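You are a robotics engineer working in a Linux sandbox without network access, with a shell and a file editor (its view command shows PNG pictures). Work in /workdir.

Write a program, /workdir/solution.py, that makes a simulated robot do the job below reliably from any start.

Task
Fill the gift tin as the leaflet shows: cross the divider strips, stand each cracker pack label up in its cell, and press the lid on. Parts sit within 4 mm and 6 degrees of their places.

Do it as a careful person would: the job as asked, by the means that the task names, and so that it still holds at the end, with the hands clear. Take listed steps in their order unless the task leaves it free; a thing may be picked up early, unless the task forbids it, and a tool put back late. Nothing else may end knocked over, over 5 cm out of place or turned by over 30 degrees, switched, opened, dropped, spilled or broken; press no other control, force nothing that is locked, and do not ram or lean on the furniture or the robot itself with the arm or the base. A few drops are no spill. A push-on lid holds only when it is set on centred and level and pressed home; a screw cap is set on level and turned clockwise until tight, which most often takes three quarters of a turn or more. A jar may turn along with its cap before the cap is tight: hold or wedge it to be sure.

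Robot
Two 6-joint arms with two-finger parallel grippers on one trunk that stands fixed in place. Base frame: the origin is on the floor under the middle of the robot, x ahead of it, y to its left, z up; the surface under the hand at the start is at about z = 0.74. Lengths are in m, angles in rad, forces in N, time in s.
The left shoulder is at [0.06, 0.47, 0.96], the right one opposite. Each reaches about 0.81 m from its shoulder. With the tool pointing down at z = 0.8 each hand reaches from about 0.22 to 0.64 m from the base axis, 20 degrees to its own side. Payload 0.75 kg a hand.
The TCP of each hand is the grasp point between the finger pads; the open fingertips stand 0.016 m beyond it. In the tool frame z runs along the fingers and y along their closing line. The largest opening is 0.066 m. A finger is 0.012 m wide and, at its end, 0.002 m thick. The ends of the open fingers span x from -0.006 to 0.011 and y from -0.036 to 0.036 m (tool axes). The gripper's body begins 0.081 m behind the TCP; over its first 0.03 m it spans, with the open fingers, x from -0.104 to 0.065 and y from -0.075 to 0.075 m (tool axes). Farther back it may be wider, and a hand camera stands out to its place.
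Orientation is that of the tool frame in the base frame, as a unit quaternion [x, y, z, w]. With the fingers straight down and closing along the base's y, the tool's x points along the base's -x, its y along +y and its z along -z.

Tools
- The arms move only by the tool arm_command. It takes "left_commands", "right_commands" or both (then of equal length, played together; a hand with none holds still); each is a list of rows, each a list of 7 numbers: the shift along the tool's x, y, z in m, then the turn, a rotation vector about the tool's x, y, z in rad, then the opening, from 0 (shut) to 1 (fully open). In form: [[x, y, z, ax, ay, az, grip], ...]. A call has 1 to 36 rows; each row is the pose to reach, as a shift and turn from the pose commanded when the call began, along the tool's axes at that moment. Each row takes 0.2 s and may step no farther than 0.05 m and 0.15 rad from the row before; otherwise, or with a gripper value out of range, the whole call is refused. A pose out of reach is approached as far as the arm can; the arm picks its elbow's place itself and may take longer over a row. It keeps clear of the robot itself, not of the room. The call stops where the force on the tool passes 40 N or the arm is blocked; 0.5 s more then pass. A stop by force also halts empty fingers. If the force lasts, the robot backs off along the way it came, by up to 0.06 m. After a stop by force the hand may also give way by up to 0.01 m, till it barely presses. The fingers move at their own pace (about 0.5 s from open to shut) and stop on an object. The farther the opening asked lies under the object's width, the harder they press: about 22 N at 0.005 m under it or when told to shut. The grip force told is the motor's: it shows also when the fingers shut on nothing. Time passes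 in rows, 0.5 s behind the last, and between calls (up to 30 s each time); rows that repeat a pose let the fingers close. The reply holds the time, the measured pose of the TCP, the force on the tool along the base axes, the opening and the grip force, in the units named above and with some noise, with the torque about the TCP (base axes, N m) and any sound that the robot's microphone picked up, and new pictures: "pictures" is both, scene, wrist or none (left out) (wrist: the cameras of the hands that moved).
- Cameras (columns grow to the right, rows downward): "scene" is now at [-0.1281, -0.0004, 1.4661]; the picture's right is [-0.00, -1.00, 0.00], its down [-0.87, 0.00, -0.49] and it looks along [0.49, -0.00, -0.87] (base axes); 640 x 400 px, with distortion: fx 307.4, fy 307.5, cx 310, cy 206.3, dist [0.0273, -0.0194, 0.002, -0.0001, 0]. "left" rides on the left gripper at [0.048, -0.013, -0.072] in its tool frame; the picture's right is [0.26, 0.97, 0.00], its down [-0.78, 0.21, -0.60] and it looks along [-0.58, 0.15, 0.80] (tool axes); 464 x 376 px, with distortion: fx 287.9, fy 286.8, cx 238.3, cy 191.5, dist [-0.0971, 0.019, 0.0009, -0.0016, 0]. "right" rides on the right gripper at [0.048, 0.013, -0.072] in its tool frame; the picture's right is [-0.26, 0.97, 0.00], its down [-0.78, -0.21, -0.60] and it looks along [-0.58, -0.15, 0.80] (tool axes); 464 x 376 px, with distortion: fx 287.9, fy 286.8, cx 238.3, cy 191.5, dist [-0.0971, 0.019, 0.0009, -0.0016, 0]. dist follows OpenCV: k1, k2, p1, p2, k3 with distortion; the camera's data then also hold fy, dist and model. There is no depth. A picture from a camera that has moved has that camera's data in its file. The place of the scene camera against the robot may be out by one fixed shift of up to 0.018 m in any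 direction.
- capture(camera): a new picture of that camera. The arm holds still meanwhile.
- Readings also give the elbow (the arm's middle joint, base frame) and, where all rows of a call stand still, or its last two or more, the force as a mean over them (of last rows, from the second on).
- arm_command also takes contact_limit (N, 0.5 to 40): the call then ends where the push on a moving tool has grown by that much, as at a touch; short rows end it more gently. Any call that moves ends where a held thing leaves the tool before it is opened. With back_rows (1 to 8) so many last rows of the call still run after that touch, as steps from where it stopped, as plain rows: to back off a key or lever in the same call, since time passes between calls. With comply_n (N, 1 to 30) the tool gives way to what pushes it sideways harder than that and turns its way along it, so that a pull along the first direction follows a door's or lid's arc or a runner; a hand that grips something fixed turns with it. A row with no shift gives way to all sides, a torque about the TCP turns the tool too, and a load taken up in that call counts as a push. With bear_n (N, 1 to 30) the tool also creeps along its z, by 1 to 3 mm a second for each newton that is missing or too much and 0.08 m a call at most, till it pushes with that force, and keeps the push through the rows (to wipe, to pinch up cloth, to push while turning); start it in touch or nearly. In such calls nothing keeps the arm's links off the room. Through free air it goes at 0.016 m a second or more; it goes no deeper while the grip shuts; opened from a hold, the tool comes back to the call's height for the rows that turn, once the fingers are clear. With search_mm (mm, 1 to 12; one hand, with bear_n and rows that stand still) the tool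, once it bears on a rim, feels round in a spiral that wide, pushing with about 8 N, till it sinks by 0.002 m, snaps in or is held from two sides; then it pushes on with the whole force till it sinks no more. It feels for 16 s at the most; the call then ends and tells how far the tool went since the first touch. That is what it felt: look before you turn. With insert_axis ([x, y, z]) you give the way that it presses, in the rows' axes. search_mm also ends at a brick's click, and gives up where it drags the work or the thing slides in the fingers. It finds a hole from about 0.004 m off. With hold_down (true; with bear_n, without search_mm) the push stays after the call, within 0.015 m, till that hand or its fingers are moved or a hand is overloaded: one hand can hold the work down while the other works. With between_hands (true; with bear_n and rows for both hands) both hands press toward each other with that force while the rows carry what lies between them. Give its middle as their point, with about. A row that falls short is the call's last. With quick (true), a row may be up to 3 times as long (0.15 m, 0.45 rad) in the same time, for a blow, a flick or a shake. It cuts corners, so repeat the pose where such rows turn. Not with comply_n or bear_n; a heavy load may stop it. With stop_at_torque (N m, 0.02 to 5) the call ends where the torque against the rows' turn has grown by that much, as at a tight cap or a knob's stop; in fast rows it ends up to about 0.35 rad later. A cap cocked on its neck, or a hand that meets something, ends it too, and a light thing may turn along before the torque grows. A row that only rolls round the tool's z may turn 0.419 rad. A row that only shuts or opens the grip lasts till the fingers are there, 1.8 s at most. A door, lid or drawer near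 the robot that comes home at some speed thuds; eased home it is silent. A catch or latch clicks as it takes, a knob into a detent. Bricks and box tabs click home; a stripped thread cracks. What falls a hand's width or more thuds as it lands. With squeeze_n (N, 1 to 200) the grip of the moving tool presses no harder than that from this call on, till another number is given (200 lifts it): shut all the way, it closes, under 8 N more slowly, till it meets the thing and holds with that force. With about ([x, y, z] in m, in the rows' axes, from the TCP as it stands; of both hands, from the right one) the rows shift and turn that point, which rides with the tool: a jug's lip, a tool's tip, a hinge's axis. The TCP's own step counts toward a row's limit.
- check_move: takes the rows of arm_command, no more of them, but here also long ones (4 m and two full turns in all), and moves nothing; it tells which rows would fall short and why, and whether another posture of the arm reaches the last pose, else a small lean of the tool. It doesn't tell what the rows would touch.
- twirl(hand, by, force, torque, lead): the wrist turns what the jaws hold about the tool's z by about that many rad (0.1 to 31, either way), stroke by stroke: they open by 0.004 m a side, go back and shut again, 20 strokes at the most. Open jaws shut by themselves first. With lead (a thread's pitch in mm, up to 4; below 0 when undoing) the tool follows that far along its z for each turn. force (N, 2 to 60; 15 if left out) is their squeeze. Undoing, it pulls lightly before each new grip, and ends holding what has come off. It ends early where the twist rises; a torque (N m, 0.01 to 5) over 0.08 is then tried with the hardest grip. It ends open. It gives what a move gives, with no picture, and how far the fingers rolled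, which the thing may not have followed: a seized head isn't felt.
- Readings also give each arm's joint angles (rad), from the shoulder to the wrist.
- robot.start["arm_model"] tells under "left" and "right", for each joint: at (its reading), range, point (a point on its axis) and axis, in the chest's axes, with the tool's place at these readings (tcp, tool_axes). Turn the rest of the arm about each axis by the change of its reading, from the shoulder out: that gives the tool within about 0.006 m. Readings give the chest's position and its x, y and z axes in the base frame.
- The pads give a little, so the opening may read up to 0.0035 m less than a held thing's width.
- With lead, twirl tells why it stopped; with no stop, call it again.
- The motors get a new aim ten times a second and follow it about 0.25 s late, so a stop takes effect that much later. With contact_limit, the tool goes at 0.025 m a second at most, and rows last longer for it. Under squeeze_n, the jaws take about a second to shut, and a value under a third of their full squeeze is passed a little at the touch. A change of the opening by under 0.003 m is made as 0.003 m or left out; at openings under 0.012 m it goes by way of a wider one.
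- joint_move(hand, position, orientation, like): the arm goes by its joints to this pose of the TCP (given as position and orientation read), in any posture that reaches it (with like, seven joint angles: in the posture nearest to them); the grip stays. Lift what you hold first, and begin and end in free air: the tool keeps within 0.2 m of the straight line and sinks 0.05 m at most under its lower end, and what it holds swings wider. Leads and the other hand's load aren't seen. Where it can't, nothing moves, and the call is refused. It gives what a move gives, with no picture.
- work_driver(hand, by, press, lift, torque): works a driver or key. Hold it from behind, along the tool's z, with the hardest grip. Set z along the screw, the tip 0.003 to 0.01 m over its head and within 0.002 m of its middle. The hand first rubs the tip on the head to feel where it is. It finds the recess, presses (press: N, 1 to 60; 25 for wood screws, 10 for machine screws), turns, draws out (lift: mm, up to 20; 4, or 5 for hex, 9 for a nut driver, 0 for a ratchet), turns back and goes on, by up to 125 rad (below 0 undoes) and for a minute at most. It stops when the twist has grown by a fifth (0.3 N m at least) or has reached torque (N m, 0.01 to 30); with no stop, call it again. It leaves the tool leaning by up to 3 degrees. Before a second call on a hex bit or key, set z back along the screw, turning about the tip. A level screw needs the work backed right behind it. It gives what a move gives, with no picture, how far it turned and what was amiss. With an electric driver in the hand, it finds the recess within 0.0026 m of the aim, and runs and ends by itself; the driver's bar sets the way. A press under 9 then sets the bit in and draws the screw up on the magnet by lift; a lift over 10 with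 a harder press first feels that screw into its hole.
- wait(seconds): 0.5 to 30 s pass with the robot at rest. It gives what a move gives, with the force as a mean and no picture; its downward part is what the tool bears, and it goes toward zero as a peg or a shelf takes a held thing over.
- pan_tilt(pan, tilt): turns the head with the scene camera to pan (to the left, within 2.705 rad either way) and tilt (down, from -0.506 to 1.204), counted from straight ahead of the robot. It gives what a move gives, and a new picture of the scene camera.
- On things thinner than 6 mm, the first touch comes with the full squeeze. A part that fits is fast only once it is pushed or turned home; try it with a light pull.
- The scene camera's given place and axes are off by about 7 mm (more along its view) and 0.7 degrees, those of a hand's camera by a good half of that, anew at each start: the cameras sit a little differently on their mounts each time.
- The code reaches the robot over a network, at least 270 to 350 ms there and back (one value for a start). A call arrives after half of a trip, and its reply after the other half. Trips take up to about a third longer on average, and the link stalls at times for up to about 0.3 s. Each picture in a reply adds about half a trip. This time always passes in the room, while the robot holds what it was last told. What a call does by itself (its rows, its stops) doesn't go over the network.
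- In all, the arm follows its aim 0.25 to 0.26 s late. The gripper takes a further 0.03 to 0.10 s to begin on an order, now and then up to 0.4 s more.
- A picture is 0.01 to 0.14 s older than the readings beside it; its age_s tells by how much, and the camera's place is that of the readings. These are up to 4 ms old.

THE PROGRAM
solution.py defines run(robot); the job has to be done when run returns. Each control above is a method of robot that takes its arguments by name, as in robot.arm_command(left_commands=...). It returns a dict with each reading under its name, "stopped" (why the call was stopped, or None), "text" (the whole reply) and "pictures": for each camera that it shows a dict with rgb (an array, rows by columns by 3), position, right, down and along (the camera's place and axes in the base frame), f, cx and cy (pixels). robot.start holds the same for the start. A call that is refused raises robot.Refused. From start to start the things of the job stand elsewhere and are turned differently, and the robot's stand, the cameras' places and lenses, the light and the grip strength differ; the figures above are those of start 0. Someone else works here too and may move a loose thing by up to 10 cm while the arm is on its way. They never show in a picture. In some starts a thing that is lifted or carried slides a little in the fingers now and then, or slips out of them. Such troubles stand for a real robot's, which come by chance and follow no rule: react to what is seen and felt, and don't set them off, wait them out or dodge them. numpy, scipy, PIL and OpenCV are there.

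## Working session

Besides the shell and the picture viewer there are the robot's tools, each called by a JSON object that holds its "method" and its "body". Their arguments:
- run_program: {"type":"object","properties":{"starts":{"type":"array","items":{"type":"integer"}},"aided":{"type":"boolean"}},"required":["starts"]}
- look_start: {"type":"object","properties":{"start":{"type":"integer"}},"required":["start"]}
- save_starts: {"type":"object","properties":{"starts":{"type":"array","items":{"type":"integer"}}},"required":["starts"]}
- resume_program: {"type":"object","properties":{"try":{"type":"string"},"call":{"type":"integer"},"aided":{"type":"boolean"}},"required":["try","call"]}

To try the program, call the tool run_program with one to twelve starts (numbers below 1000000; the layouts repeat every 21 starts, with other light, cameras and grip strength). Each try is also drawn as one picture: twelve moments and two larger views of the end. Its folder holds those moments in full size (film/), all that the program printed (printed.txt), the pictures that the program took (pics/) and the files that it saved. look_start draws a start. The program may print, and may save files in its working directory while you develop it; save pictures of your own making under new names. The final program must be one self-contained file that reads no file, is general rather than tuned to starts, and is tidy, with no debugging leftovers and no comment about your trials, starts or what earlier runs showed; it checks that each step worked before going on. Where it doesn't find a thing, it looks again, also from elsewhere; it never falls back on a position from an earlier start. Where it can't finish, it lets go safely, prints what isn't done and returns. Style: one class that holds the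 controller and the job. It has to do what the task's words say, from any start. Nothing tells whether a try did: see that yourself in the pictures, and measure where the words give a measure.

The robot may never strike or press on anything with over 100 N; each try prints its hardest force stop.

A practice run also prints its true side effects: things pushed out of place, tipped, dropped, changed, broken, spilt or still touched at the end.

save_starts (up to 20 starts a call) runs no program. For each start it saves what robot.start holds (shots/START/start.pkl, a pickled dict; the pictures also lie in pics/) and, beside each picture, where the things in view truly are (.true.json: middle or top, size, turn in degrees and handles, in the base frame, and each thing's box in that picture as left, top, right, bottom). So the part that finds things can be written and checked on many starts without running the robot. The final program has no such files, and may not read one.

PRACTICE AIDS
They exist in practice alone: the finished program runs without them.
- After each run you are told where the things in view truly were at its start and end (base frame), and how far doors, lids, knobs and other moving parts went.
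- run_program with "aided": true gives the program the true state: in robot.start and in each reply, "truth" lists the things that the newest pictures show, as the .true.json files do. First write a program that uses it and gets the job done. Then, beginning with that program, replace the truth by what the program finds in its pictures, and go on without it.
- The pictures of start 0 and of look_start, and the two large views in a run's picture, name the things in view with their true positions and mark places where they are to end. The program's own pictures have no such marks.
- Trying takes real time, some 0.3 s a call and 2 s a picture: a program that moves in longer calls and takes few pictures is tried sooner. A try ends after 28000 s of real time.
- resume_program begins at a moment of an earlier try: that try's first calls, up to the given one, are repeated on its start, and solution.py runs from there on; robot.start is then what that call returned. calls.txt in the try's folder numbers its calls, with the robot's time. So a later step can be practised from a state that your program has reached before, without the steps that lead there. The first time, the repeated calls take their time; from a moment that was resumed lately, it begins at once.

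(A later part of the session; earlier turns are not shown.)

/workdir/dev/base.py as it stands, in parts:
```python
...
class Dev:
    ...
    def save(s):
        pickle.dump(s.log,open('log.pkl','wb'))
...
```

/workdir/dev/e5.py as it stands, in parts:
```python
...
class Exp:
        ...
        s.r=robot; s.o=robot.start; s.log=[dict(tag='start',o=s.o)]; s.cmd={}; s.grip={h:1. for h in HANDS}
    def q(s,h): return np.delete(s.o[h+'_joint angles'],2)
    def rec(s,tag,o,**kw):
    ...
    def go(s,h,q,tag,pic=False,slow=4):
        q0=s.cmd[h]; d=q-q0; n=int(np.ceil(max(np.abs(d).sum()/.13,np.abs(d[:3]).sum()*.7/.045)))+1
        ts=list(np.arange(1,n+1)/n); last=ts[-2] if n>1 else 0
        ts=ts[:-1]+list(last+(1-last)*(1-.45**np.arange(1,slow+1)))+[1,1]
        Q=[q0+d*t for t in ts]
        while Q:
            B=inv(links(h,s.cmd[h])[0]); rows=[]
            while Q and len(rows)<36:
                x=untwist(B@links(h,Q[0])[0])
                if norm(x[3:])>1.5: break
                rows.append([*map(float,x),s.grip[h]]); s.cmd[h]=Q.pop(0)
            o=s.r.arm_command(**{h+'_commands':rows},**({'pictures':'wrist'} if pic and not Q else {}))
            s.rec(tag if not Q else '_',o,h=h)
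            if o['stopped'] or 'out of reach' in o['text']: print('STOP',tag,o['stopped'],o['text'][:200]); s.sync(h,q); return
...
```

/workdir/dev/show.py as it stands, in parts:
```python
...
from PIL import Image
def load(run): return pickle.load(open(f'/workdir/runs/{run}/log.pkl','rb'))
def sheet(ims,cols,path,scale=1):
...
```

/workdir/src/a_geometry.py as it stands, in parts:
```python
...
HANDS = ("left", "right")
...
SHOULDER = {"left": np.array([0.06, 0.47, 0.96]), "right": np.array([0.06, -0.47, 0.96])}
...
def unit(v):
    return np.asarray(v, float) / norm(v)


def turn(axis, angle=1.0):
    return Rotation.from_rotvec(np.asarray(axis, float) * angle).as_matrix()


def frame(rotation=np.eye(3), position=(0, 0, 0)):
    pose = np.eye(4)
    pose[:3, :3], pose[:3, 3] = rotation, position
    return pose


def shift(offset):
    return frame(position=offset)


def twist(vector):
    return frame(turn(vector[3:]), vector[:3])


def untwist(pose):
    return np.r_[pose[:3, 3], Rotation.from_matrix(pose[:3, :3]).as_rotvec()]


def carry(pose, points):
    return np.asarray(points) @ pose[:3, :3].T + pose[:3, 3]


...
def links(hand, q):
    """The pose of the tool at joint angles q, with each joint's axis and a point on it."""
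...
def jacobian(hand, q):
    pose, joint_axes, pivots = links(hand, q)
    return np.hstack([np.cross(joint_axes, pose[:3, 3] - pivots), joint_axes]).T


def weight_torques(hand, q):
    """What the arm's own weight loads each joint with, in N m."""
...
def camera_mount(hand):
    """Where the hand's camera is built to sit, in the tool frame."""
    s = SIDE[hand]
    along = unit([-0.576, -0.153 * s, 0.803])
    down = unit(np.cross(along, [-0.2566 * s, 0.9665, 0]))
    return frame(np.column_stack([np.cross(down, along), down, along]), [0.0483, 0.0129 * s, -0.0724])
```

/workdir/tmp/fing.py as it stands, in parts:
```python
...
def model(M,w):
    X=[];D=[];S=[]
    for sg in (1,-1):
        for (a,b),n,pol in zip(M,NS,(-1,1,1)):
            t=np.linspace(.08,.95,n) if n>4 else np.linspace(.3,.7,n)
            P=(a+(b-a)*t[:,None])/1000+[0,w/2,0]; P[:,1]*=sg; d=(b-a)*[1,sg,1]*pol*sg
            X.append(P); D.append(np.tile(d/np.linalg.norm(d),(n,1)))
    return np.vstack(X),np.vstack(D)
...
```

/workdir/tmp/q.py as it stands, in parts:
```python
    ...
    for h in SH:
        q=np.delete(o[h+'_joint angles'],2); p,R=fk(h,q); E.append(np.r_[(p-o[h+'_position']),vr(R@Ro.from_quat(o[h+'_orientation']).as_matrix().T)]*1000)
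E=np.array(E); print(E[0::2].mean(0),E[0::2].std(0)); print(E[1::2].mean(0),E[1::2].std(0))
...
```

View /workdir/tmp/a.png

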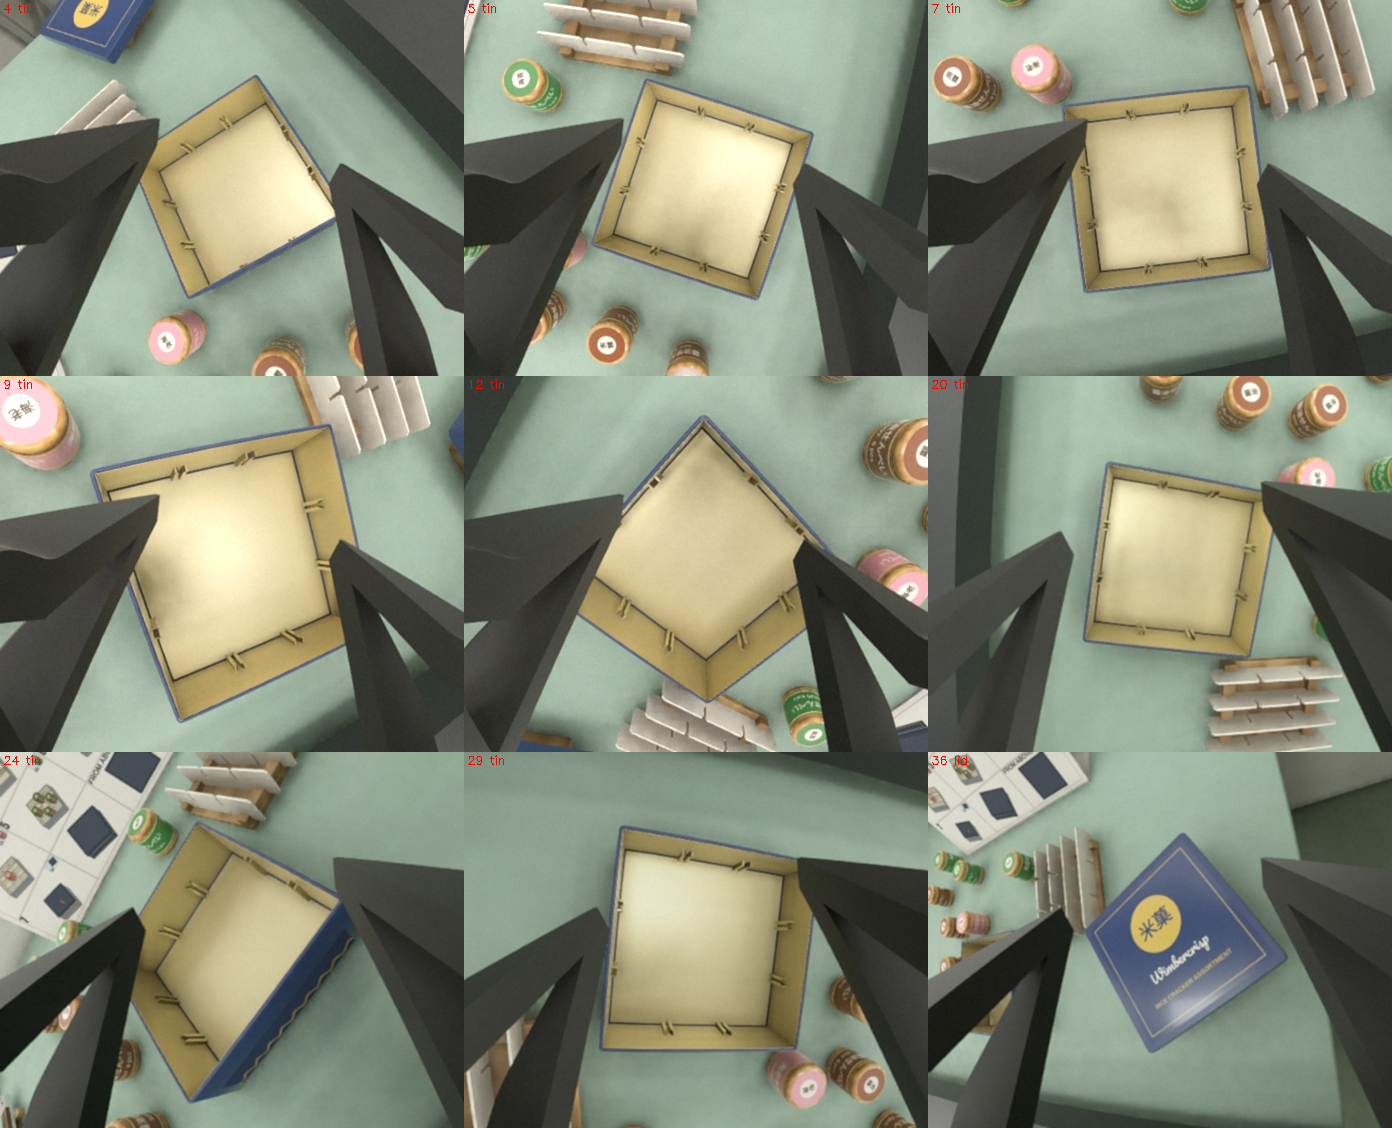

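```bash
cd /workdir; cat > src/b_vision.py <<'E'


def view_of(picture):
    stated = np.column_stack([picture["right"], picture["down"], picture["along"]])
    return Record(rgb=picture["rgb"].astype(np.float32), dist=np.array(picture["dist"], float),
                  focal=np.array([picture["f"], picture["fy"]]), centre=np.array([picture["cx"], picture["cy"]]),
                  stated=frame(Rotation.from_matrix(stated).as_matrix(), picture["position"]), fingers=[])


def project(view, points):
    """The pixels of points given in the camera's frame."""
    depth = np.maximum(points[..., 2], 1e-3)
    x, y = points[..., 0] / depth, points[..., 1] / depth
    k1, k2, p1, p2, k3 = view.dist
    r = np.minimum(x * x + y * y, 2.0)
    gain = 1 + r * (k1 + r * (k2 + r * k3))
    return np.stack([x * gain + 2 * p1 * x * y + p2 * (r + 2 * x * x),
                     y * gain + 2 * p2 * x * y + p1 * (r + 2 * y * y)], -1) * view.focal + view.centre


def rays(view, pixels):
    target = np.asarray(pixels, float)
    found = np.concatenate([(target - view.centre) / view.focal, np.ones_like(target[..., :1])], -1)
    for _ in range(6):
        found[..., :2] += (target - project(view, found)) / view.focal
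    return found


def sample(image, pixels):
    grid = np.asarray(pixels, np.float32)
    flat = grid.reshape(-1, grid.shape[-2], 2)
    found = cv2.remap(image, flat, None, cv2.INTER_LINEAR, borderMode=cv2.BORDER_REPLICATE)
    return found.reshape(grid.shape[:-1] + image.shape[2:])


def in_sight(view, points, margin=4):
    """Which points (camera frame) lie in the picture and not behind the camera's own fingers."""
    pixels = project(view, points)
    size = np.array(view.rgb.shape[1::-1])
    seen = np.all((pixels > margin) & (pixels < size - 1 - margin), -1) & (points[..., 2] > 0.01)
    directions = points / norm(points, axis=-1, keepdims=True)
    for wedge in view.fingers:
        seen &= ~np.all(directions @ wedge.T > -margin / view.focal[0], -1)
    return seen


def edge(start, end, toward, contrast, line=False, spacing=0.007):
    """Points of a straight edge: a step up in `contrast` on the `toward` side, or a thin line that stands out in it."""
    start, end = np.asarray(start, float), np.asarray(end, float)
    count = max(2, int(round(norm(end - start) / spacing)))
    points = start + np.outer((np.arange(count) + 0.5) / count, end - start)
    return np.hstack([points, np.tile(np.r_[unit(end - start), unit(toward), contrast, line], (count, 1))])


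def moved(pose, edges):
    found = edges.copy()
    found[:, :9] = (edges[:, :9].reshape(-1, 3, 3) @ pose[:3, :3].T).reshape(-1, 9)
    found[:, :3] += pose[:3, 3]
    return found


def profiles(view, pose, model, reach):
    """How well the picture answers each visible model point at half-pixel offsets across its edge."""
    edges = model(inv(pose)[:3, 3])
    edges = edges[in_sight(view, carry(pose, edges[:, :3]))]
    if len(edges) < 6:
        return None
    placed = moved(pose, edges)
    points = placed[:, :3]
    pixels = project(view, points)
    tangent = project(view, points + 1e-4 * placed[:, 3:6]) - pixels
    normal = tangent[:, ::-1] * [1, -1] / norm(tangent, axis=1, keepdims=True)
    normal *= np.where(((project(view, points + 1e-4 * placed[:, 6:9]) - pixels) * normal).sum(1) < 0, -1, 1)[:, None]
    offsets = np.arange(-reach - 4, reach + 4.1, 0.5)
    across = pixels[:, None] + offsets[None, :, None] * normal[:, None]
    shade = (sample(view.rgb, across) * edges[:, None, 9:12]).sum(2)
    step = 6 * gaussian_filter1d(shade, 2, order=1, mode="nearest")
    line = -24 * gaussian_filter1d(shade, 2.4, order=2, mode="nearest")
    line -= 0.5 * np.abs(np.roll(shade, 6, 1) - np.roll(shade, -6, 1))
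    answer = np.where(edges[:, 12:] > 0, line, step)
    answer[~in_sight(view, rays(view, across[:, ::4]), 3).repeat(4, 1)[:, :len(offsets)]] = 0
    slopes = [((project(view, carry(pose @ twist(1e-5 * e), edges[:, :3])) - pixels) * normal).sum(1) / 1e-5
              for e in np.eye(6)]
    sharp = np.where(edges[:, 12:] > 0, -24 * gaussian_filter1d(shade, 2.4, order=2, mode="nearest"), step)
    return Record(edges=edges, answer=answer[:, 8:-8], sharp=sharp[:, 8:-8], slopes=np.array(slopes).T, reach=reach)


def best_draws(found, spread, count=3):
    """Searches the whole spread for the pose changes that bring most model points onto answers."""
    random = np.random.default_rng(0)
    root = np.linalg.cholesky(spread + 1e-14 * np.eye(6))
    rows = np.arange(len(found.edges))
    merit = np.tanh(np.maximum(found.answer, 0) / 25).astype(np.float32)

    def scores(draws, width):
        table = np.pad(cv2.blur(cv2.dilate(merit, np.ones((1, width))), (width, 1)), ((0, 0), (1, 1)))
        table -= 0.7 * table.mean(1, keepdims=True)
        cells = np.rint(2 * (draws @ (found.slopes @ root).T + found.reach) + 1).astype(int)
        return table[rows, np.clip(cells, 0, table.shape[1] - 1)].sum(1) - 0.4 * (draws ** 2).sum(1)

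    gains = found.slopes @ root
    jitter = np.linalg.cholesky(inv(gains.T @ gains / len(rows) + 40 * np.eye(6)))
    draws = random.normal(size=(12000, 6)) * 1.2
    seeds = []
    for draw in draws[np.argsort(-scores(draws, 11))[:400]]:
        if len(seeds) < 24 and all(np.sqrt(np.mean((gains @ (draw - seed)) ** 2)) > 4 for seed in seeds):
            seeds.append(draw)
    seeds = np.array(seeds)
    for width, size in ((11, 1.5), (9, 1.2), (7, 1.0), (5, 0.7), (5, 0.5), (3, 0.3)):
        draws = seeds[:, None] + size * random.normal(size=(len(seeds), 120, 6)) @ jitter.T
        draws[:, 0] = seeds
        marks = scores(draws.reshape(-1, 6), width).reshape(len(seeds), -1)
        seeds = draws[np.arange(len(seeds)), marks.argmax(1)]
    chosen = []
    for seed in seeds[np.argsort(-marks.max(1))]:
        if all(np.sqrt(np.mean((gains @ (seed - other)) ** 2)) > 2 for other in chosen):
            chosen.append(seed)
    return [root @ seed for seed in chosen[:count]]


def snap(view, pose, model, guess, spread, reaches=(8, 5, 3, 2)):
    """Pulls the model from `pose` onto the nearest edges; `guess` and `spread` are what was known before."""
    prior = inv(spread + 1e-14 * np.eye(6))
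    for reach in reaches:
        found = profiles(view, pose, model, reach)
        if found is None:
            return None
        rows, nearness = np.arange(len(found.edges)), np.exp(-np.linspace(-1, 1, found.answer.shape[1]) ** 2)
        peak = np.clip((found.answer * nearness).argmax(1), 2, found.answer.shape[1] - 3)
        peak += np.array([found.sharp[rows, peak + k] for k in (-1, 0, 1)]).argmax(0) - 1
        before, top, after = (found.sharp[rows, peak + k] for k in (-1, 0, 1))
        clear = (found.answer[rows, peak] > 7) & (top >= np.maximum(before, after))
        gaps = (peak + 0.5 * (before - after) / np.minimum(before - 2 * top + after, -1e-6)) / 2 - reach
        change, away = np.zeros(6), untwist(inv(guess) @ pose)
        for width in np.geomspace(reach, max(0.35, reach / 8), 6):
            weights = clear / (1 + ((gaps - found.slopes @ change) / width) ** 2) ** 2
            information = found.slopes.T @ (found.slopes * weights[:, None]) / 0.5 ** 2
            change = np.linalg.solve(information + prior, found.slopes.T @ (weights * gaps) / 0.5 ** 2 - prior @ away)
        pose = pose @ twist(change)
    hits = clear & (np.abs(gaps - found.slopes @ change) < 1.0)
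    away = untwist(inv(guess) @ pose)
    return Record(pose=pose, information=information, hits=hits, edges=found.edges, share=hits.mean(),
                  merit=hits.sum() - 0.3 * (~hits).sum() - 0.4 * away @ prior @ away,
                  misses=(gaps - found.slopes @ change))


def fit_model(view, guess, model, spread):
    """The pose (camera frame) at which the model's edges lie best on the picture, searched around `guess`."""
    found = profiles(view, guess, model, 2)
    if found is None:
        return None
    reach = int(np.clip(3 * np.sqrt(((found.slopes @ spread) * found.slopes).sum(1).max()), 6, 70))
    starts = [guess @ twist(change) for change in best_draws(profiles(view, guess, model, reach), spread)]
    fits = [snap(view, start, model, guess, spread) for start in starts]
    return max(filter(None, fits), key=lambda fit: fit.merit, default=None)
E
cat > src/c_models.py <<'E'


# The things of the job.
TABLE = 0.74
TIN_OUTER, TIN_INNER, TIN_HEIGHT, TIN_FLOOR = 0.0895, 0.087, 0.064, 0.004
LID_HALF, LID_HEIGHT, LID_BORDER = 0.093, 0.017, 0.080
QUARTERS = [frame(turn(Z, k * np.pi / 2)) for k in range(4)]
BRIGHT, WARM = np.array([0.5, 0.4, 0.1]), np.array([0.7, 0.3, -0.6])
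FINGER = np.array([[15.28, 17.29, -20], [7.83, 2.46, 16], [6.5, 0, 16.5], [-2.17, 0, 16.5], [-18.38, 4.38, -30]]) / 1000
SEAM = [0.0857, 0.0054]


def finger_edges(opening):
    """The outline of both fingers as their own camera sees it, in the tool frame."""
    found = []
    for side in (1, -1):
        p = (FINGER + [0, opening / 2, 0]) * [1, side, 1]
        found += [edge(p[1] + 0.06 * (p[0] - p[1]), p[0], X, BRIGHT, spacing=0.002),
                  edge(p[2] - 0.002 * X, p[3] + 0.002 * X, Z, BRIGHT, spacing=0.001),
                  edge(p[3] + 0.06 * (p[4] - p[3]), p[4], -X, BRIGHT, spacing=0.0025)]
    return np.vstack(found)


def finger_wedges(mount, opening):
    """For each finger, the planes through the camera that bound it."""
    wedges = []
    for side in (1, -1):
        p = carry(inv(mount), (FINGER + [0, opening / 2, 0]) * [1, side, 1])
        planes = np.cross(p[:-1], p[1:])
        wedges.append(planes / norm(planes, axis=1, keepdims=True) * np.sign(planes @ p.mean(0))[:, None])
    return wedges


def seen_over_rim(points, eye):
    crossing = points + (eye - points) * ((TIN_HEIGHT - points[:, 2:]) / (eye[2] - points[:, 2:]))
    return np.abs(crossing[:, :2]).max(1) < TIN_INNER - 0.003


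def tin_edges(eye, floor=True):
    """The tin's edges that show from `eye`; its frame lies in the middle of its underside."""
    found, end = [], 0.082
    for quarter in QUARTERS:
        def across(x, z, *kind, span=(-end, end)):
            return moved(quarter, edge([x, span[0], z], [x, span[1], z], *kind))
        if eye @ quarter[:3, 0] < TIN_INNER - 0.012:
            found.append(across((TIN_INNER + TIN_OUTER) / 2, TIN_HEIGHT, X, -BRIGHT, True))
        elif eye @ quarter[:3, 0] > TIN_OUTER + 0.012:
            found += [across(TIN_INNER, TIN_HEIGHT, -X, WARM), across(TIN_OUTER, 0, X, BRIGHT)]
        else:
            found.append(across(TIN_OUTER, TIN_HEIGHT, X, BRIGHT))
        if floor:
            seam = np.vstack([across(*SEAM, X, -BRIGHT, True, span=span)
                              for span in ((-end, -0.038), (-0.021, 0.021), (0.038, end))])
            found.append(seam[seen_over_rim(seam[:, :3], eye)])
    return np.vstack(found)


def lid_edges(eye):
    """The lid's edges that show from `eye`; its frame lies in the middle of its top."""
    found = []
    for quarter in QUARTERS:
        drop = -LID_HEIGHT if eye @ quarter[:3, 0] > LID_HALF else 0
        found += [moved(quarter, edge([LID_BORDER, -0.076, 0], [LID_BORDER, 0.076, 0], X, WARM, True)),
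                  moved(quarter, edge([LID_HALF, -0.084, drop], [LID_HALF, 0.084, drop], X, BRIGHT, spacing=0.014))]
    return np.vstack(found)
E
cat > dev/lib.py <<'E'
import sys,pickle,glob,numpy as np,cv2
from PIL import Image
for f in sorted(glob.glob('/workdir/src/[a-c]*.py')): exec(compile(open(f).read(),f,'exec'))
np.set_printoptions(linewidth=200,suppress=True,precision=2)
def load(run): return pickle.load(open(glob.glob(f'/workdir/runs/{run}')[0]+'/log.pkl','rb'))
def sheet(ims,cols,scale=1,path='/workdir/tmp/a.png'):
    if scale!=1: ims=[cv2.resize(i,None,fx=scale,fy=scale,interpolation=cv2.INTER_CUBIC if scale>1 else cv2.INTER_AREA) for i in ims]
    H=max(i.shape[0] for i in ims); W=max(i.shape[1] for i in ims)
    rows=-(-len(ims)//cols); out=np.zeros((rows*H,cols*W,3),np.uint8)
    for k,i in enumerate(ims): out[k//cols*H:k//cols*H+i.shape[0],k%cols*W:k%cols*W+i.shape[1]]=i
    Image.fromarray(out).save(path)
def pics(L): return [(e['tag'],c,p,e) for e in L for c,p in (e['o'].get('pictures') or {}).items()]
def draw(v,T,P,im=None,col=(255,0,0),sc=1,r=12):
    if im is None: im=cv2.resize(v.rgb.astype(np.uint8),None,fx=sc,fy=sc,interpolation=cv2.INTER_CUBIC)
    Q=carry(T,P); uv=project(v,Q)
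    for (u,w),q in zip(uv,Q):
        if q[2]>0.005 and abs(u)<2000 and abs(w)<2000: cv2.circle(im,(int(((u+.5)*sc-.5)*16),int(((w+.5)*sc-.5)*16)),r,col,-1,cv2.LINE_AA,4)
    return im
def drawfit(v,f,sc=1,txt='',im=None):
    if f is None: return cv2.resize(v.rgb.astype(np.uint8),None,fx=sc,fy=sc)
    im=draw(v,f.pose,f.edges[f.hits,:3],im,(0,255,0),sc); draw(v,f.pose,f.edges[~f.hits,:3],im,(255,0,0),sc); cv2.putText(im,txt,(3,12),0,.45,(255,0,0),1); return im
def readpose(o,h): return frame(Rotation.from_quat(o[h+'_orientation']).as_matrix(),o[h+'_position'])
def readq(o,h): return np.delete(o[h+'_joint angles'],2)
def adjoint(T):
    R,p=T[:3,:3],T[:3,3]; return np.block([[R,np.cross(p,R.T).T],[np.zeros((3,3)),R]])
def calib(v,h,w):
    N=camera_mount(h); A=adjoint(N); S=A@np.diag(np.array([.004]*3+[.005]*3)**2)@A.T
    return fit_model(v,inv(N),lambda eye:finger_edges(w),S)
E
cat > tmp/f2.py <<'E'
exec(open('dev/lib.py').read())
import time
X_=[];ims=[]
t0=time.time()
for s in range(40):
    d=pickle.load(open(f'shots/{s}/start.pkl','rb'))
    for h in HANDS:
        v=view_of(d['pictures'][h]); f=calib(v,h,d[h+'_opening']); x=untwist(inv(camera_mount(h))@inv(f.pose))*1000
        X_.append(np.r_[x,f.share*100,np.median(np.abs(f.misses[f.hits]))*100])
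        if f.share<.75: print(s,h,X_[-1]); ims.append(drawfit(v,f,txt=str(s)))
X_=np.array(X_); print(X_.mean(0),X_.std(0),time.time()-t0)
if ims: sheet(ims[:6],3)
E
python3 tmp/f2.py
```

```text
33 right [ 2.36  4.18 -3.84 -5.03 -0.03 -0.65 72.09  9.83]
[-0.22 -0.06  0.59 -0.01  0.24 -0.1  94.96  7.84] [2.49 2.05 4.75 3.31 2.79 4.17 4.98 1.31] 3.037515878677368
```

```bash
cd /workdir; cat > tmp/k1.py <<'E'
exec(open('dev/lib.py').read())
import time
OUT={}
for run in ('011_start5','011_start26','011_start13'):
    L=load(run); P=pics(L); tr=L[0]['o']['truth']
    W={}
    for k,n,z in (('tin','gift',.74),('lid','tin lid',.803)):
        t=[t for t in tr if n in t['name']][0]; W[k]=frame(turn(Z,np.radians(t['yaw'])),[*t['centre'][:2],z])
    ims=[]
    for h in HANDS:
        V=[(tag,view_of(p),e) for tag,c,p,e in P if c==h]
        C=[calib(v,h,e['o'][h+'_opening']) for tag,v,e in V]
        Xs=np.array([untwist(inv(camera_mount(h))@inv(f.pose)) for f in C if f.share>.7]); M=camera_mount(h)@twist(np.median(Xs,0))
        print(run,h,'mount',np.median(Xs,0)*1000,Xs.std(0)*1000)
        D=[]
        for tag,v,e in V[1:]:
            v.fingers=finger_wedges(M,.066); G=inv(readpose(e['o'],h)@M)@W[tag]; A=adjoint(inv(G)@inv(M))
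            S=A@np.diag(np.array([.01]*3+[.045]*3)**2)@A.T
            t0=time.time(); f=fit_model(v,G,tin_edges if tag=='tin' else lid_edges,S)
            err=untwist(inv(readpose(e['o'],h))@W[tag]@inv(f.pose)@inv(M))
            if f.share<.7 or len(D)<2: print('  ',tag,len(f.hits),round(f.share,2),np.median(np.abs(f.misses[f.hits])).round(2),err*1000,round(time.time()-t0,2))
            if f.share<.7: ims.append(drawfit(v,f))
            D.append(dict(tag=tag,q=readq(e['o'],h),o={k:x for k,x in e['o'].items() if k!='pictures'},cmd=e['cmd'][h],pose=f.pose,info=f.information,share=f.share,stated=v.stated,edges=f.edges,miss=f.misses,hits=f.hits,prev=[x for x in L[:[i for i,x in enumerate(L) if x is e][0]] if x.get('h')==h][-1]['cmd'][h]))
        OUT[run,h]=(M,W,D)
    if ims: sheet(ims[:6],3)
pickle.dump(OUT,open('tmp/k1.pkl','wb'))
E
python3 tmp/k1.py
```

```text
011_start5 left mount [-0.69 -2.41  9.25  3.85  4.83 -0.15] [0.05 0.02 0.03 0.33 0.56 0.12]
   tin 158 0.99 0.08 [  1.95  -0.95   0.43   9.69 -16.51 -30.4 ] 0.07
   tin 159 1.0 0.1 [  3.75   1.59  -1.    17.32   8.69 -25.75] 0.07
011_start5 right mount [-2.44 -1.59  1.09  3.28  3.87 -3.28] [0.06 0.06 0.04 0.59 0.55 0.33]
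   tin 133 0.96 0.11 [-0.74  0.47 -2.24 12.13  7.08 20.8 ] 0.07
   tin 157 1.0 0.08 [ 0.08  1.3  -2.88 10.71  9.71 21.09] 0.07
   lid 132 0.67 0.06 [  6.47   2.64  -6.16 -15.67   0.52  12.01] 0.06
   lid 135 0.67 0.04 [ 7.89  2.84 -8.71  6.68  7.72 28.99] 0.07
   lid 126 0.67 0.03 [ 6.42  2.05 -9.37 -1.85 15.31 21.5 ] 0.06
011_start26 left mount [-3.38 -1.37 -3.18  0.82 -1.21 -1.04] [0.82 0.46 1.66 0.84 2.95 3.53]
   tin 149 0.99 0.09 [  1.35  -1.19   0.41  10.19 -17.63 -29.54] 0.06
   tin 155 1.0 0.09 [  3.44   0.94  -1.38  15.97   6.9  -26.29] 0.07
011_start26 right mount [ 1.87 -0.03  6.57 -2.47 -3.75 -2.72] [0.06 0.05 0.03 0.55 0.59 0.34]
   tin 148 0.97 0.1 [-0.88  0.63 -2.2  13.78  7.23 25.17] 0.07
   tin 156 1.0 0.07 [-0.02  1.31 -2.43 13.18  8.53 23.23] 0.07
   lid 125 0.7 0.05 [ 4.81  0.93 -5.67 -0.98 16.8  17.38] 0.06
   lid 136 0.65 0.06 [  5.57   1.96  -6.31 -14.72   0.76  13.81] 0.07
   lid 136 0.7 0.03 [ 8.27  3.19 -7.82 10.32  8.82 32.83] 0.07
   lid 133 0.66 0.02 [ 6.2   3.22 -9.    2.53 16.94 24.21] 0.06
011_start13 left mount [ 2.37  3.01 -3.13 -1.08 -0.34  0.85] [0.07 0.05 0.04 0.47 0.71 0.28]
   tin 148 0.99 0.12 [  0.45   2.7    2.37 -38.47 -16.4  -43.31] 0.07
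   tin 156 1.0 0.08 [ -1.63   1.33   1.49   4.95 -31.68 -23.16] 0.07
011_start13 right mount [-0.7  -1.01 -1.59 -3.85  2.86 -3.2 ] [0.05 0.03 0.05 0.34 0.45 0.24]
   tin 148 0.99 0.11 [  0.65  -0.94  -9.02 -52.45  49.24   6.32] 0.08
   tin 139 0.91 0.09 [  1.24   2.89 -13.01 -61.83  36.6    3.13] 0.07
   lid 120 0.68 0.04 [  4.28   7.67  -9.64 -77.32  -4.63  37.67] 0.06
   lid 119 0.66 0.06 [  1.73   3.76  -2.84 -26.3  -78.08  -9.79] 0.06
   lid 118 0.65 0.09 [-17.18  10.27  17.05 -52.39 -66.66  -9.12] 0.05
```

```bash
cd /workdir; cat > tmp/k2.py <<'E'
exec(open('dev/lib.py').read())
O=pickle.load(open('tmp/k1.pkl','rb'))
L=load('011_start26'); P=pics(L); ims=[]
for tag,c,p,e in P:
    if c=='left':
        v=view_of(p); f=calib(v,c,.066); x=untwist(inv(camera_mount(c))@inv(f.pose))*1000
        if abs(x[0]+3.38)>.3: print(x,f.share); ims.append(drawfit(v,f))
M,W,D=O['011_start26','right']
V=[view_of(p) for tag,c,p,e in P if c=='right'][1:]
for v,d in zip(V,D):
    if d['tag']=='lid':
        ims.append(drawfit(v,Record(pose=d['pose'],edges=d['edges'],hits=d['hits'])))
        o=d['edges'][:,12]==0; print(np.median(d['miss'][o]),np.median(d['miss'][~o]))
sheet(ims[:6],3)
E
python3 tmp/k2.py
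```

```text
[ -0.    -3.27   3.67  -2.06 -13.13  13.53] 0.8372093023255814
0.9488177709504066 0.0009008159269446965
1.9551260942667978 -0.006011319139381377
1.5724347964323435 -0.005432928118820969
1.745675731766019 -0.01061031729646359
1.797417030808699 -0.01028933778138542
1.9798898795967588 0.0027193766499893383
```

View /workdir/tmp/a.png

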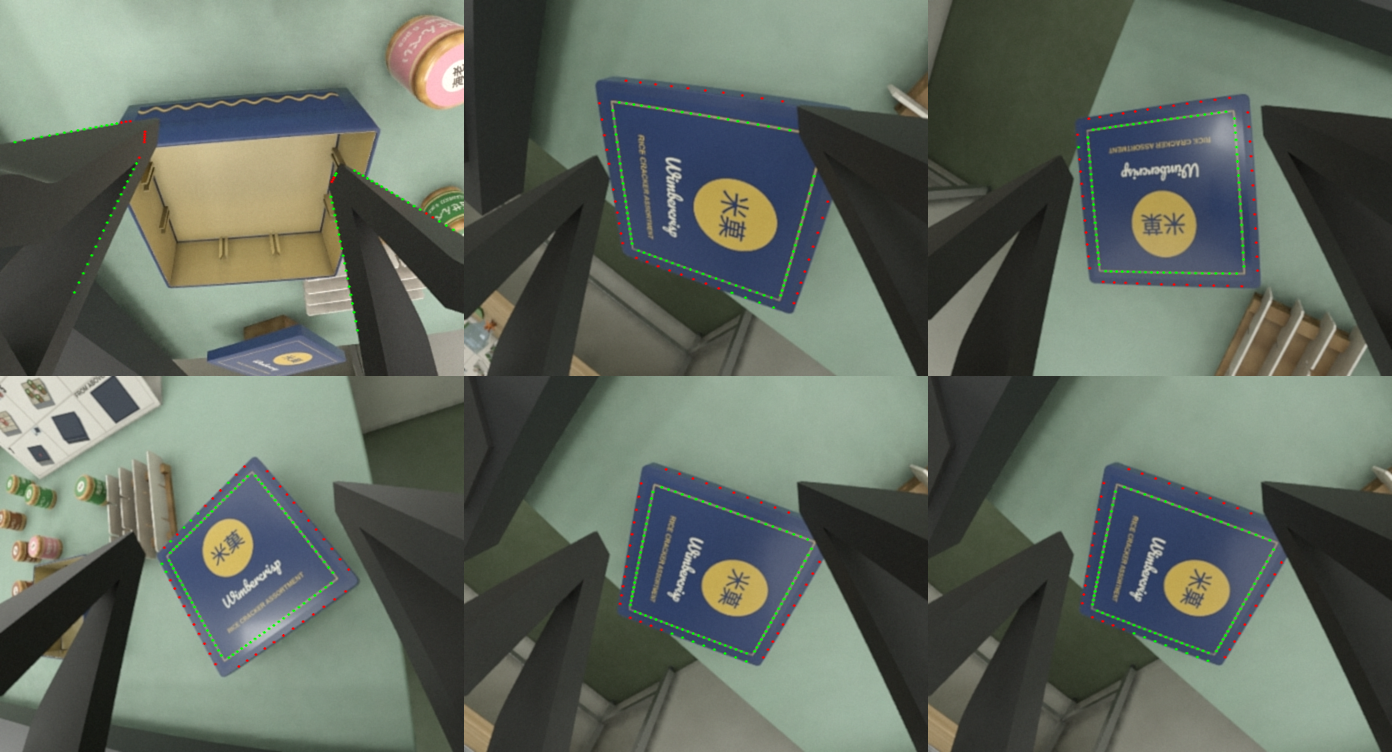

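```bash
cd /workdir; sed -i 's/0.093, 0.017, 0.080/0.093, 0.017, 0.078/' src/c_models.py; python3 tmp/k1.py | grep -v '^   tin' | head -20; cat > tmp/k3.py <<'E'
exec(open('dev/lib.py').read())
O=pickle.load(open('tmp/k1.pkl','rb'))
for kind in ('tin','lid'):
  rows=[];rhs=[]
  for (run,h),(M,W,D) in O.items():
    V=[view_of(p) for tag,c,p,e in pics(load(run)) if c==h][1:]
    for v,d in zip(V,D):
        if d['tag']!=kind: continue
        E=d['edges'][d['hits']]; m=d['miss'][d['hits']]; v.fingers=[]
        f=profiles(v,d['pose'],lambda eye:E,2)
        if len(f.edges)!=len(E): continue
        r=np.abs(E[:,:2]).max(1); out=np.where(np.abs(E[:,:2])==r[:,None],np.sign(E[:,:2]),0)
        key=np.round(r*1e4)*1000+np.round(E[:,2]*1e3)
        keys=[857005,882064,883064,870064,895000,895064] if kind=='tin' else [780000,930000,929983]
        B=np.hstack([np.c_[(key==k)*(f.slopes[:,:2]*out).sum(1),(key==k)*f.slopes[:,2]] for k in keys])
        Pj=np.eye(len(E))-f.slopes@np.linalg.pinv(f.slopes); rows.append(Pj@B); rhs.append(Pj@m)
  A=np.vstack(rows)/1000; y=np.concatenate(rhs); lam=np.ones(A.shape[1])*.3
  if kind=='tin': lam[2:6]=100
  else: lam[1:4]=100
  x=np.linalg.solve(A.T@A+np.diag(lam**2),A.T@y); print(kind,keys,x.reshape(-1,2).tolist(),y.std(),(y-A@x).std())
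E
python3 tmp/k3.py
```

```text
011_start5 left mount [-0.69 -2.41  9.25  3.85  4.83 -0.15] [0.05 0.02 0.03 0.33 0.56 0.12]
011_start5 right mount [-2.44 -1.59  1.09  3.28  3.87 -3.28] [0.06 0.06 0.04 0.59 0.55 0.33]
011_start26 left mount [-3.38 -1.37 -3.18  0.82 -1.21 -1.04] [0.82 0.46 1.66 0.84 2.95 3.53]
011_start26 right mount [ 1.87 -0.03  6.57 -2.47 -3.75 -2.72] [0.06 0.05 0.03 0.55 0.59 0.34]
011_start13 left mount [ 2.37  3.01 -3.13 -1.08 -0.34  0.85] [0.07 0.05 0.04 0.47 0.71 0.28]
011_start13 right mount [-0.7  -1.01 -1.59 -3.85  2.86 -3.2 ] [0.05 0.03 0.05 0.34 0.45 0.24]
tin [857005, 882064, 883064, 870064, 895000, 895064] [[0.001209230603543696, 0.5723003421655881], [-0.001000165408573641, -0.0003110652170406391], [0.001004429621782134, 0.0003330285050490118], [0.14958190546855551, -0.49373575971334915], [-0.38036657969521687, 0.6913265879247995], [0.6343980152605988, -3.2102565046452027]] 0.22266392866947088 0.1736360993953619
lid [780000, 930000, 929983] [[0.15909548224533104, 0.002291239426375809], [-6.077825031541145e-06, -0.0022918641296579972], [0.5542996702143959, 0.06941147579855904]] 0.18608993703464116 0.15346343367388723
```

```bash
cd /workdir; sed -i 's/SEAM = \[0.0857, 0.0054\]/SEAM = [0.0857, 0.006]/' src/c_models.py; python3 - <<'E'
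s=open('src/c_models.py').read()
s=s.replace("""        elif eye @ quarter[:3, 0] > TIN_OUTER + 0.012:
            found += [across(TIN_INNER, TIN_HEIGHT, -X, WARM), across(TIN_OUTER, 0, X, BRIGHT)]
        else:
            found.append(across(TIN_OUTER, TIN_HEIGHT, X, BRIGHT))
""","""        elif eye @ quarter[:3, 0] > TIN_OUTER + 0.012:
            found += [across(TIN_INNER, TIN_HEIGHT, -X, WARM), across(TIN_OUTER, 0.001, X, BRIGHT)]
        else:
            found.append(across(TIN_OUTER, TIN_HEIGHT * (eye @ quarter[:3, 0] < TIN_OUTER), X, BRIGHT))
""")
open('src/c_models.py','w').write(s)
E
python3 tmp/k1.py >/dev/null; cat > tmp/k4.py <<'E'
exec(open('dev/lib.py').read())
O=pickle.load(open('tmp/k1.pkl','rb'))
def fine(h,d,mode):
    q=d['q'].copy()
    if mode=='q': return q
    J=jacobian(h,q)[:3]; e=np.array(d['o'][h+'_position'])-links(h,q)[0][:3,3]
    return q+J.T@np.linalg.solve(J@J.T+np.eye(3)*(.1/.5)**2,e)
def fit(run,h,parts,mode='p',show=False):
    M,W,D=O[run,h]
    Q=[fine(h,d,mode) for d in D]; G=[weight_torques(h,q) for q in Q]; Dir=[np.sign(d['cmd']-d['prev']) for d in D]
    sizes=dict(off=(6,.05),flex=(6,.01),gs=(6,.01),dir=(6,.01),base=(6,.02),tool=(6,.01),scale=(2,.01),gain=(6,.02),obj=(6,.002))
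    names=parts+['obj']; sig=np.concatenate([[sizes[n][1]]*sizes[n][0] for n in names]); sig[-1]=sig[-4]=.01; sig[-2]=sig[-3]=sig[-5]=sig[-6]=.0004
    def un(x):
        p={n:np.zeros(sizes[n][0]) for n in sizes}; i=0
        for n in names: p[n]=x[i:i+sizes[n][0]]; i+=sizes[n][0]
        return p
    def res(x):
        p=un(x); R=[]
        for d,q,g,dr in zip(D,Q,G,Dir):
            qq=q+p['off']+p['flex']*g+p['gs']*np.tanh(g/.05)+p['dir']*dr+p['gain']*(q-np.mean(Q,0))
            T=shift(SHOULDER[h])@twist(p['base'])@shift(-SHOULDER[h])@links(h,qq)[0]@twist(p['tool'])@M
            k=0 if d['tag']=='tin' else 1; o=p['obj'][3*k:3*k+3]; Wo=W[d['tag']]@twist([o[0],o[1],0,0,0,o[2]])
            P=d['pose'].copy(); P[:3,3]*=1+p['scale'][k]
            R.append(untwist(inv(Wo)@T@P))
        return np.array(R)
    sd=np.array([.0005]*3+[.002]*3)
    r=least_squares(lambda x:np.r_[(res(x)/sd).ravel(),x/sig],np.zeros(len(sig)),x_scale=sig)
    R=res(r.x)*1000; print(run[4:],h[0],mode,parts,R.std(0))
    if show:
        for n,v in un(r.x).items():
            if n in names: print('     ',n,v*1000)
    return R
if __name__=='__main__':
  for run,h in (('011_start13','right'),('011_start5','left')):
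    for parts in (['off'],['off','flex'],['off','flex','dir'],['off','flex','gs'],['off','flex','base','tool'],['off','flex','gain']): fit(run,h,parts)
    fit(run,h,['off','flex','gs','dir','base','tool','scale','gain'],show=True)
    fit(run,h,['off','flex','gs','dir','base','tool','scale','gain'],'q')
E
python3 tmp/k4.py
```

```text
start13 r p ['off'] [0.78 0.67 0.53 3.03 6.45 2.05]
start13 r p ['off', 'flex'] [0.52 0.47 0.59 2.67 5.64 2.48]
start13 r p ['off', 'flex', 'dir'] [0.57 0.46 0.58 2.58 5.3  2.56]
start13 r p ['off', 'flex', 'gs'] [0.55 0.47 0.59 2.67 5.57 2.43]
start13 r p ['off', 'flex', 'base', 'tool'] [0.33 0.4  0.55 2.34 2.32 0.93]
start13 r p ['off', 'flex', 'gain'] [0.48 0.39 0.6  2.44 4.78 2.25]
start13 r p ['off', 'flex', 'gs', 'dir', 'base', 'tool', 'scale', 'gain'] [0.28 0.23 0.21 1.78 1.83 1.05]
      off [-23.58   6.61   6.18  72.46  -3.56  -8.63]
      flex [-0.   -0.95  0.96 -4.8  -0.84  0.  ]
      gs [-0.    0.26  0.25 -0.18 -0.26  0.  ]
      dir [ 0.01  0.1  -0.29  0.08  0.1   0.15]
      base [ 0.26 -0.9   0.79  3.04 -4.61 -3.77]
      tool [ 0.31 -0.45  0.38 -2.03 -5.28 -0.35]
      scale [-11.23  -6.66]
      gain [-1.09 -1.2  -5.97 -6.23 -3.69  0.25]
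      obj [ 0.38 -0.14 -8.1  -0.38  0.14  0.26]
start13 r q ['off', 'flex', 'gs', 'dir', 'base', 'tool', 'scale', 'gain'] [0.36 0.35 0.41 1.8  2.01 1.28]
start5 l p ['off'] [0.64 0.68 0.5  1.26 1.8  1.05]
start5 l p ['off', 'flex'] [0.56 0.63 0.33 1.5  1.96 1.14]
start5 l p ['off', 'flex', 'dir'] [0.58 0.58 0.29 1.66 1.91 1.06]
start5 l p ['off', 'flex', 'gs'] [0.51 0.62 0.34 1.58 1.89 1.11]
start5 l p ['off', 'flex', 'base', 'tool'] [0.18 0.23 0.28 1.1  1.6  0.84]
start5 l p ['off', 'flex', 'gain'] [0.39 0.39 0.31 1.74 1.88 1.17]
start5 l p ['off', 'flex', 'gs', 'dir', 'base', 'tool', 'scale', 'gain'] [0.17 0.22 0.21 1.04 1.39 0.75]
      off [ -4.21   2.29  -7.86  -1.24 -19.3   24.38]
      flex [ 0.    0.62  0.13 -0.11 -5.17  0.  ]
      gs [-0.    0.09 -0.31  0.09  0.19 -0.  ]
      dir [-0.01 -0.16 -0.18 -0.08 -0.26 -0.71]
      base [-7.93  0.07  2.08  4.82 -0.61  0.67]
      tool [ 0.4  -0.02 -0.77  0.26  0.57 -0.98]
      scale [-4.71  0.  ]
      gain [-5.57 -9.3  -3.04  1.9  -2.78 -0.25]
      obj [-0.    0.   -1.11  0.    0.    0.  ]
start5 l q ['off', 'flex', 'gs', 'dir', 'base', 'tool', 'scale', 'gain'] [0.25 0.31 0.34 1.11 1.2  0.76]
```

```bash
cd /workdir; cat > tmp/k5.py <<'E'
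exec(open('tmp/k4.py').read().split("if __name__")[0])
for run,h in O:
    fit(run,h,['off','flex','base','tool','scale'],show=True)
E
python3 tmp/k5.py
```

```text
start5 l p ['off', 'flex', 'base', 'tool', 'scale'] [0.19 0.23 0.26 1.05 1.56 0.85]
      off [ -4.47  11.45 -12.74  -1.31 -18.39  23.97]
      flex [ 0.   -0.44  2.47  2.98  1.37 -0.  ]
      base [-7.5  -0.56  2.24 -0.83 -4.47  0.72]
      tool [ 0.19  0.05  0.8   0.38  1.25 -0.96]
      scale [-4.37 -0.  ]
      obj [-0.    0.   -1.11  0.    0.    0.  ]
start5 r p ['off', 'flex', 'base', 'tool', 'scale'] [0.42 0.35 0.57 2.35 2.32 1.38]
      off [-4.16  4.17  3.69 15.04  0.03 17.2 ]
      flex [-0.    0.19 -0.27  9.19  8.46  0.  ]
      base [-0.03 -0.55  3.31  2.18 -5.03 -0.67]
      tool [ 0.05  0.28  1.03 -3.09  0.99  0.69]
      scale [-6.66 -0.91]
      obj [  0.04  -0.07 -10.68  -0.     0.08  -5.97]
start26 l p ['off', 'flex', 'base', 'tool', 'scale'] [0.23 0.19 0.23 1.54 1.06 0.77]
      off [ -3.58  -2.58  -2.4   -0.93 -17.22  24.08]
      flex [-0.   -0.07 -0.03  0.44  0.53  0.  ]
      base [-6.08 -0.77  2.15  6.44  2.98  0.57]
      tool [ 0.82 -0.04 -0.58  0.55 -2.05 -0.96]
      scale [1.07 0.  ]
      obj [-0.    0.   -0.93  0.    0.    0.  ]
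start26 r p ['off', 'flex', 'base', 'tool', 'scale'] [0.34 0.24 0.44 1.99 1.79 1.36]
      off [-3.22  4.8   0.66 15.7  -0.11 19.02]
      flex [0.   0.18 0.38 6.56 6.99 0.  ]
      base [ 0.78 -1.35  3.15  2.7  -4.54 -0.52]
      tool [0.3  0.33 0.89 0.87 0.14 0.76]
      scale [-5.44  0.  ]
      obj [-0.02 -0.06 -8.85  0.05  0.03 -3.71]
start13 l p ['off', 'flex', 'base', 'tool', 'scale'] [0.31 0.21 0.41 1.53 2.22 1.04]
      off [  4.85  -3.46   6.14 -30.14   5.99  44.71]
      flex [-0.   -0.37  1.7   2.87  0.84  0.  ]
      base [ 2.19 -3.23  2.6   5.21  0.35 -0.78]
      tool [-0.53  0.27  0.39  0.75  0.64 -1.79]
      scale [-7.45  0.  ]
      obj [-0.   -0.    0.11  0.    0.    0.  ]
start13 r p ['off', 'flex', 'base', 'tool', 'scale'] [0.38 0.21 0.22 1.99 2.2  1.05]
      off [-23.71   2.83  -4.55  73.75  -2.67  -8.41]
      flex [-0.    0.11  2.64  3.72  0.99 -0.  ]
      base [-0.25 -1.4   2.22  3.02 -4.16 -3.79]
      tool [ 0.87 -0.36 -0.03 -1.86 -5.47 -0.34]
      scale [-8.    0.58]
      obj [ 0.14 -0.08 -7.72 -0.14  0.08 -0.74]
```

```bash
cd /workdir; python3 - <<'E'
s=open('src/c_models.py').read()
s=s.replace("0.0895, 0.087, 0.064, 0.004","0.08875, 0.08675, 0.064, 0.004").replace("SEAM = [0.0857, 0.006]","SEAM = [0.08525, 0.0063]")
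s+='''

STRIP_HALF, STRIP_HEIGHT, RACK_PITCH, RACK_TOP = 0.086, 0.034, 0.034, 0.042


def rack_edges(eye, strips=range(4)):
    """The top edges of the strips that stand in the rack; its frame lies on the table, x along the strips."""
    found = []
    for k in strips:
        y = (1.5 - k) * RACK_PITCH
        found.append(edge([-0.08, y, RACK_TOP], [0.08, y, RACK_TOP], Y, BRIGHT, True))
        for end in (-1, 1):
            found.append(edge([end * STRIP_HALF, y, 0.016], [end * STRIP_HALF, y, 0.036], -end * X, np.array([1.2, -0.6, 0.3])))
    return np.vstack(found)
'''
open('src/c_models.py','w').write(s)
s=open('dev/lib.py').read()
s+='''
def rect(v,T,o,ex,ey,xs,ys,res=.2,grid=10,gain=1.1):
    x=np.arange(*xs,res); y=np.arange(*ys,res)[::-1]
    P=(np.array(o)+x[None,:,None]*np.array(ex)+y[:,None,None]*np.array(ey))/1000
    uv=project(v,carry(T,P)).astype(np.float32)
    im=np.clip(cv2.remap(v.rgb,uv[...,0],uv[...,1],cv2.INTER_CUBIC)*gain,0,255).astype(np.uint8)
    for g in range(int(np.ceil(xs[0]/grid))*grid,int(xs[1]),grid):
        u=int(round((g-xs[0])/res)); im[::6,u]=(255,0,0); cv2.putText(im,str(g),(u+1,10),0,.35,(0,0,255))
    for g in range(int(np.ceil(ys[0]/grid))*grid,int(ys[1]),grid):
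        u=len(y)-1-int(round((g-ys[0])/res)); im[u,::6]=(255,0,0); cv2.putText(im,str(g),(0,u-1),0,.35,(0,0,255))
    return im
'''
open('dev/lib.py','w').write(s)
E
cat > tmp/s1.py <<'E'
exec(open('dev/lib.py').read())
L=load('005_start2'); P=pics(L); t=[t for t in L[0]['o']['truth'] if 'divider' in t['name']]
W=frame(turn(Z,np.radians(t[0]['yaw'])),[*np.mean([x['centre'] for x in t],0)[:2],.74]); h='right'
M=inv(calib(view_of(P[4][2]),h,.066).pose); ims=[]; R=[]
for i in (7,8,9):
    v=view_of(P[i][2]); v.fingers=finger_wedges(M,.066); G=inv(readpose(P[i][3]['o'],h)@M)@W; A=adjoint(inv(G)@inv(M))
    f=fit_model(v,G,rack_edges,A@np.diag(np.array([.01]*3+[.045]*3)**2)@A.T); ims.append(drawfit(v,f)); print(f.share,inv(f.pose)[:3,3])
    if i==8:
        for k in (3,1,0): R.append(rect(v,f.pose,[0,(1.5-k)*34-1,0],X,Z,(-95,95),(0,48),res=.14))
sheet(ims,3); top=np.array(Image.open('tmp/a.png')); sheet([top[:336]]+R,1)
E
python3 tmp/s1.py
```

```text
0.8648648648648649 [-0.06  0.    0.22]
0.851063829787234 [-0.03 -0.13  0.18]
0.7545454545454545 [-0.14  0.    0.15]
```

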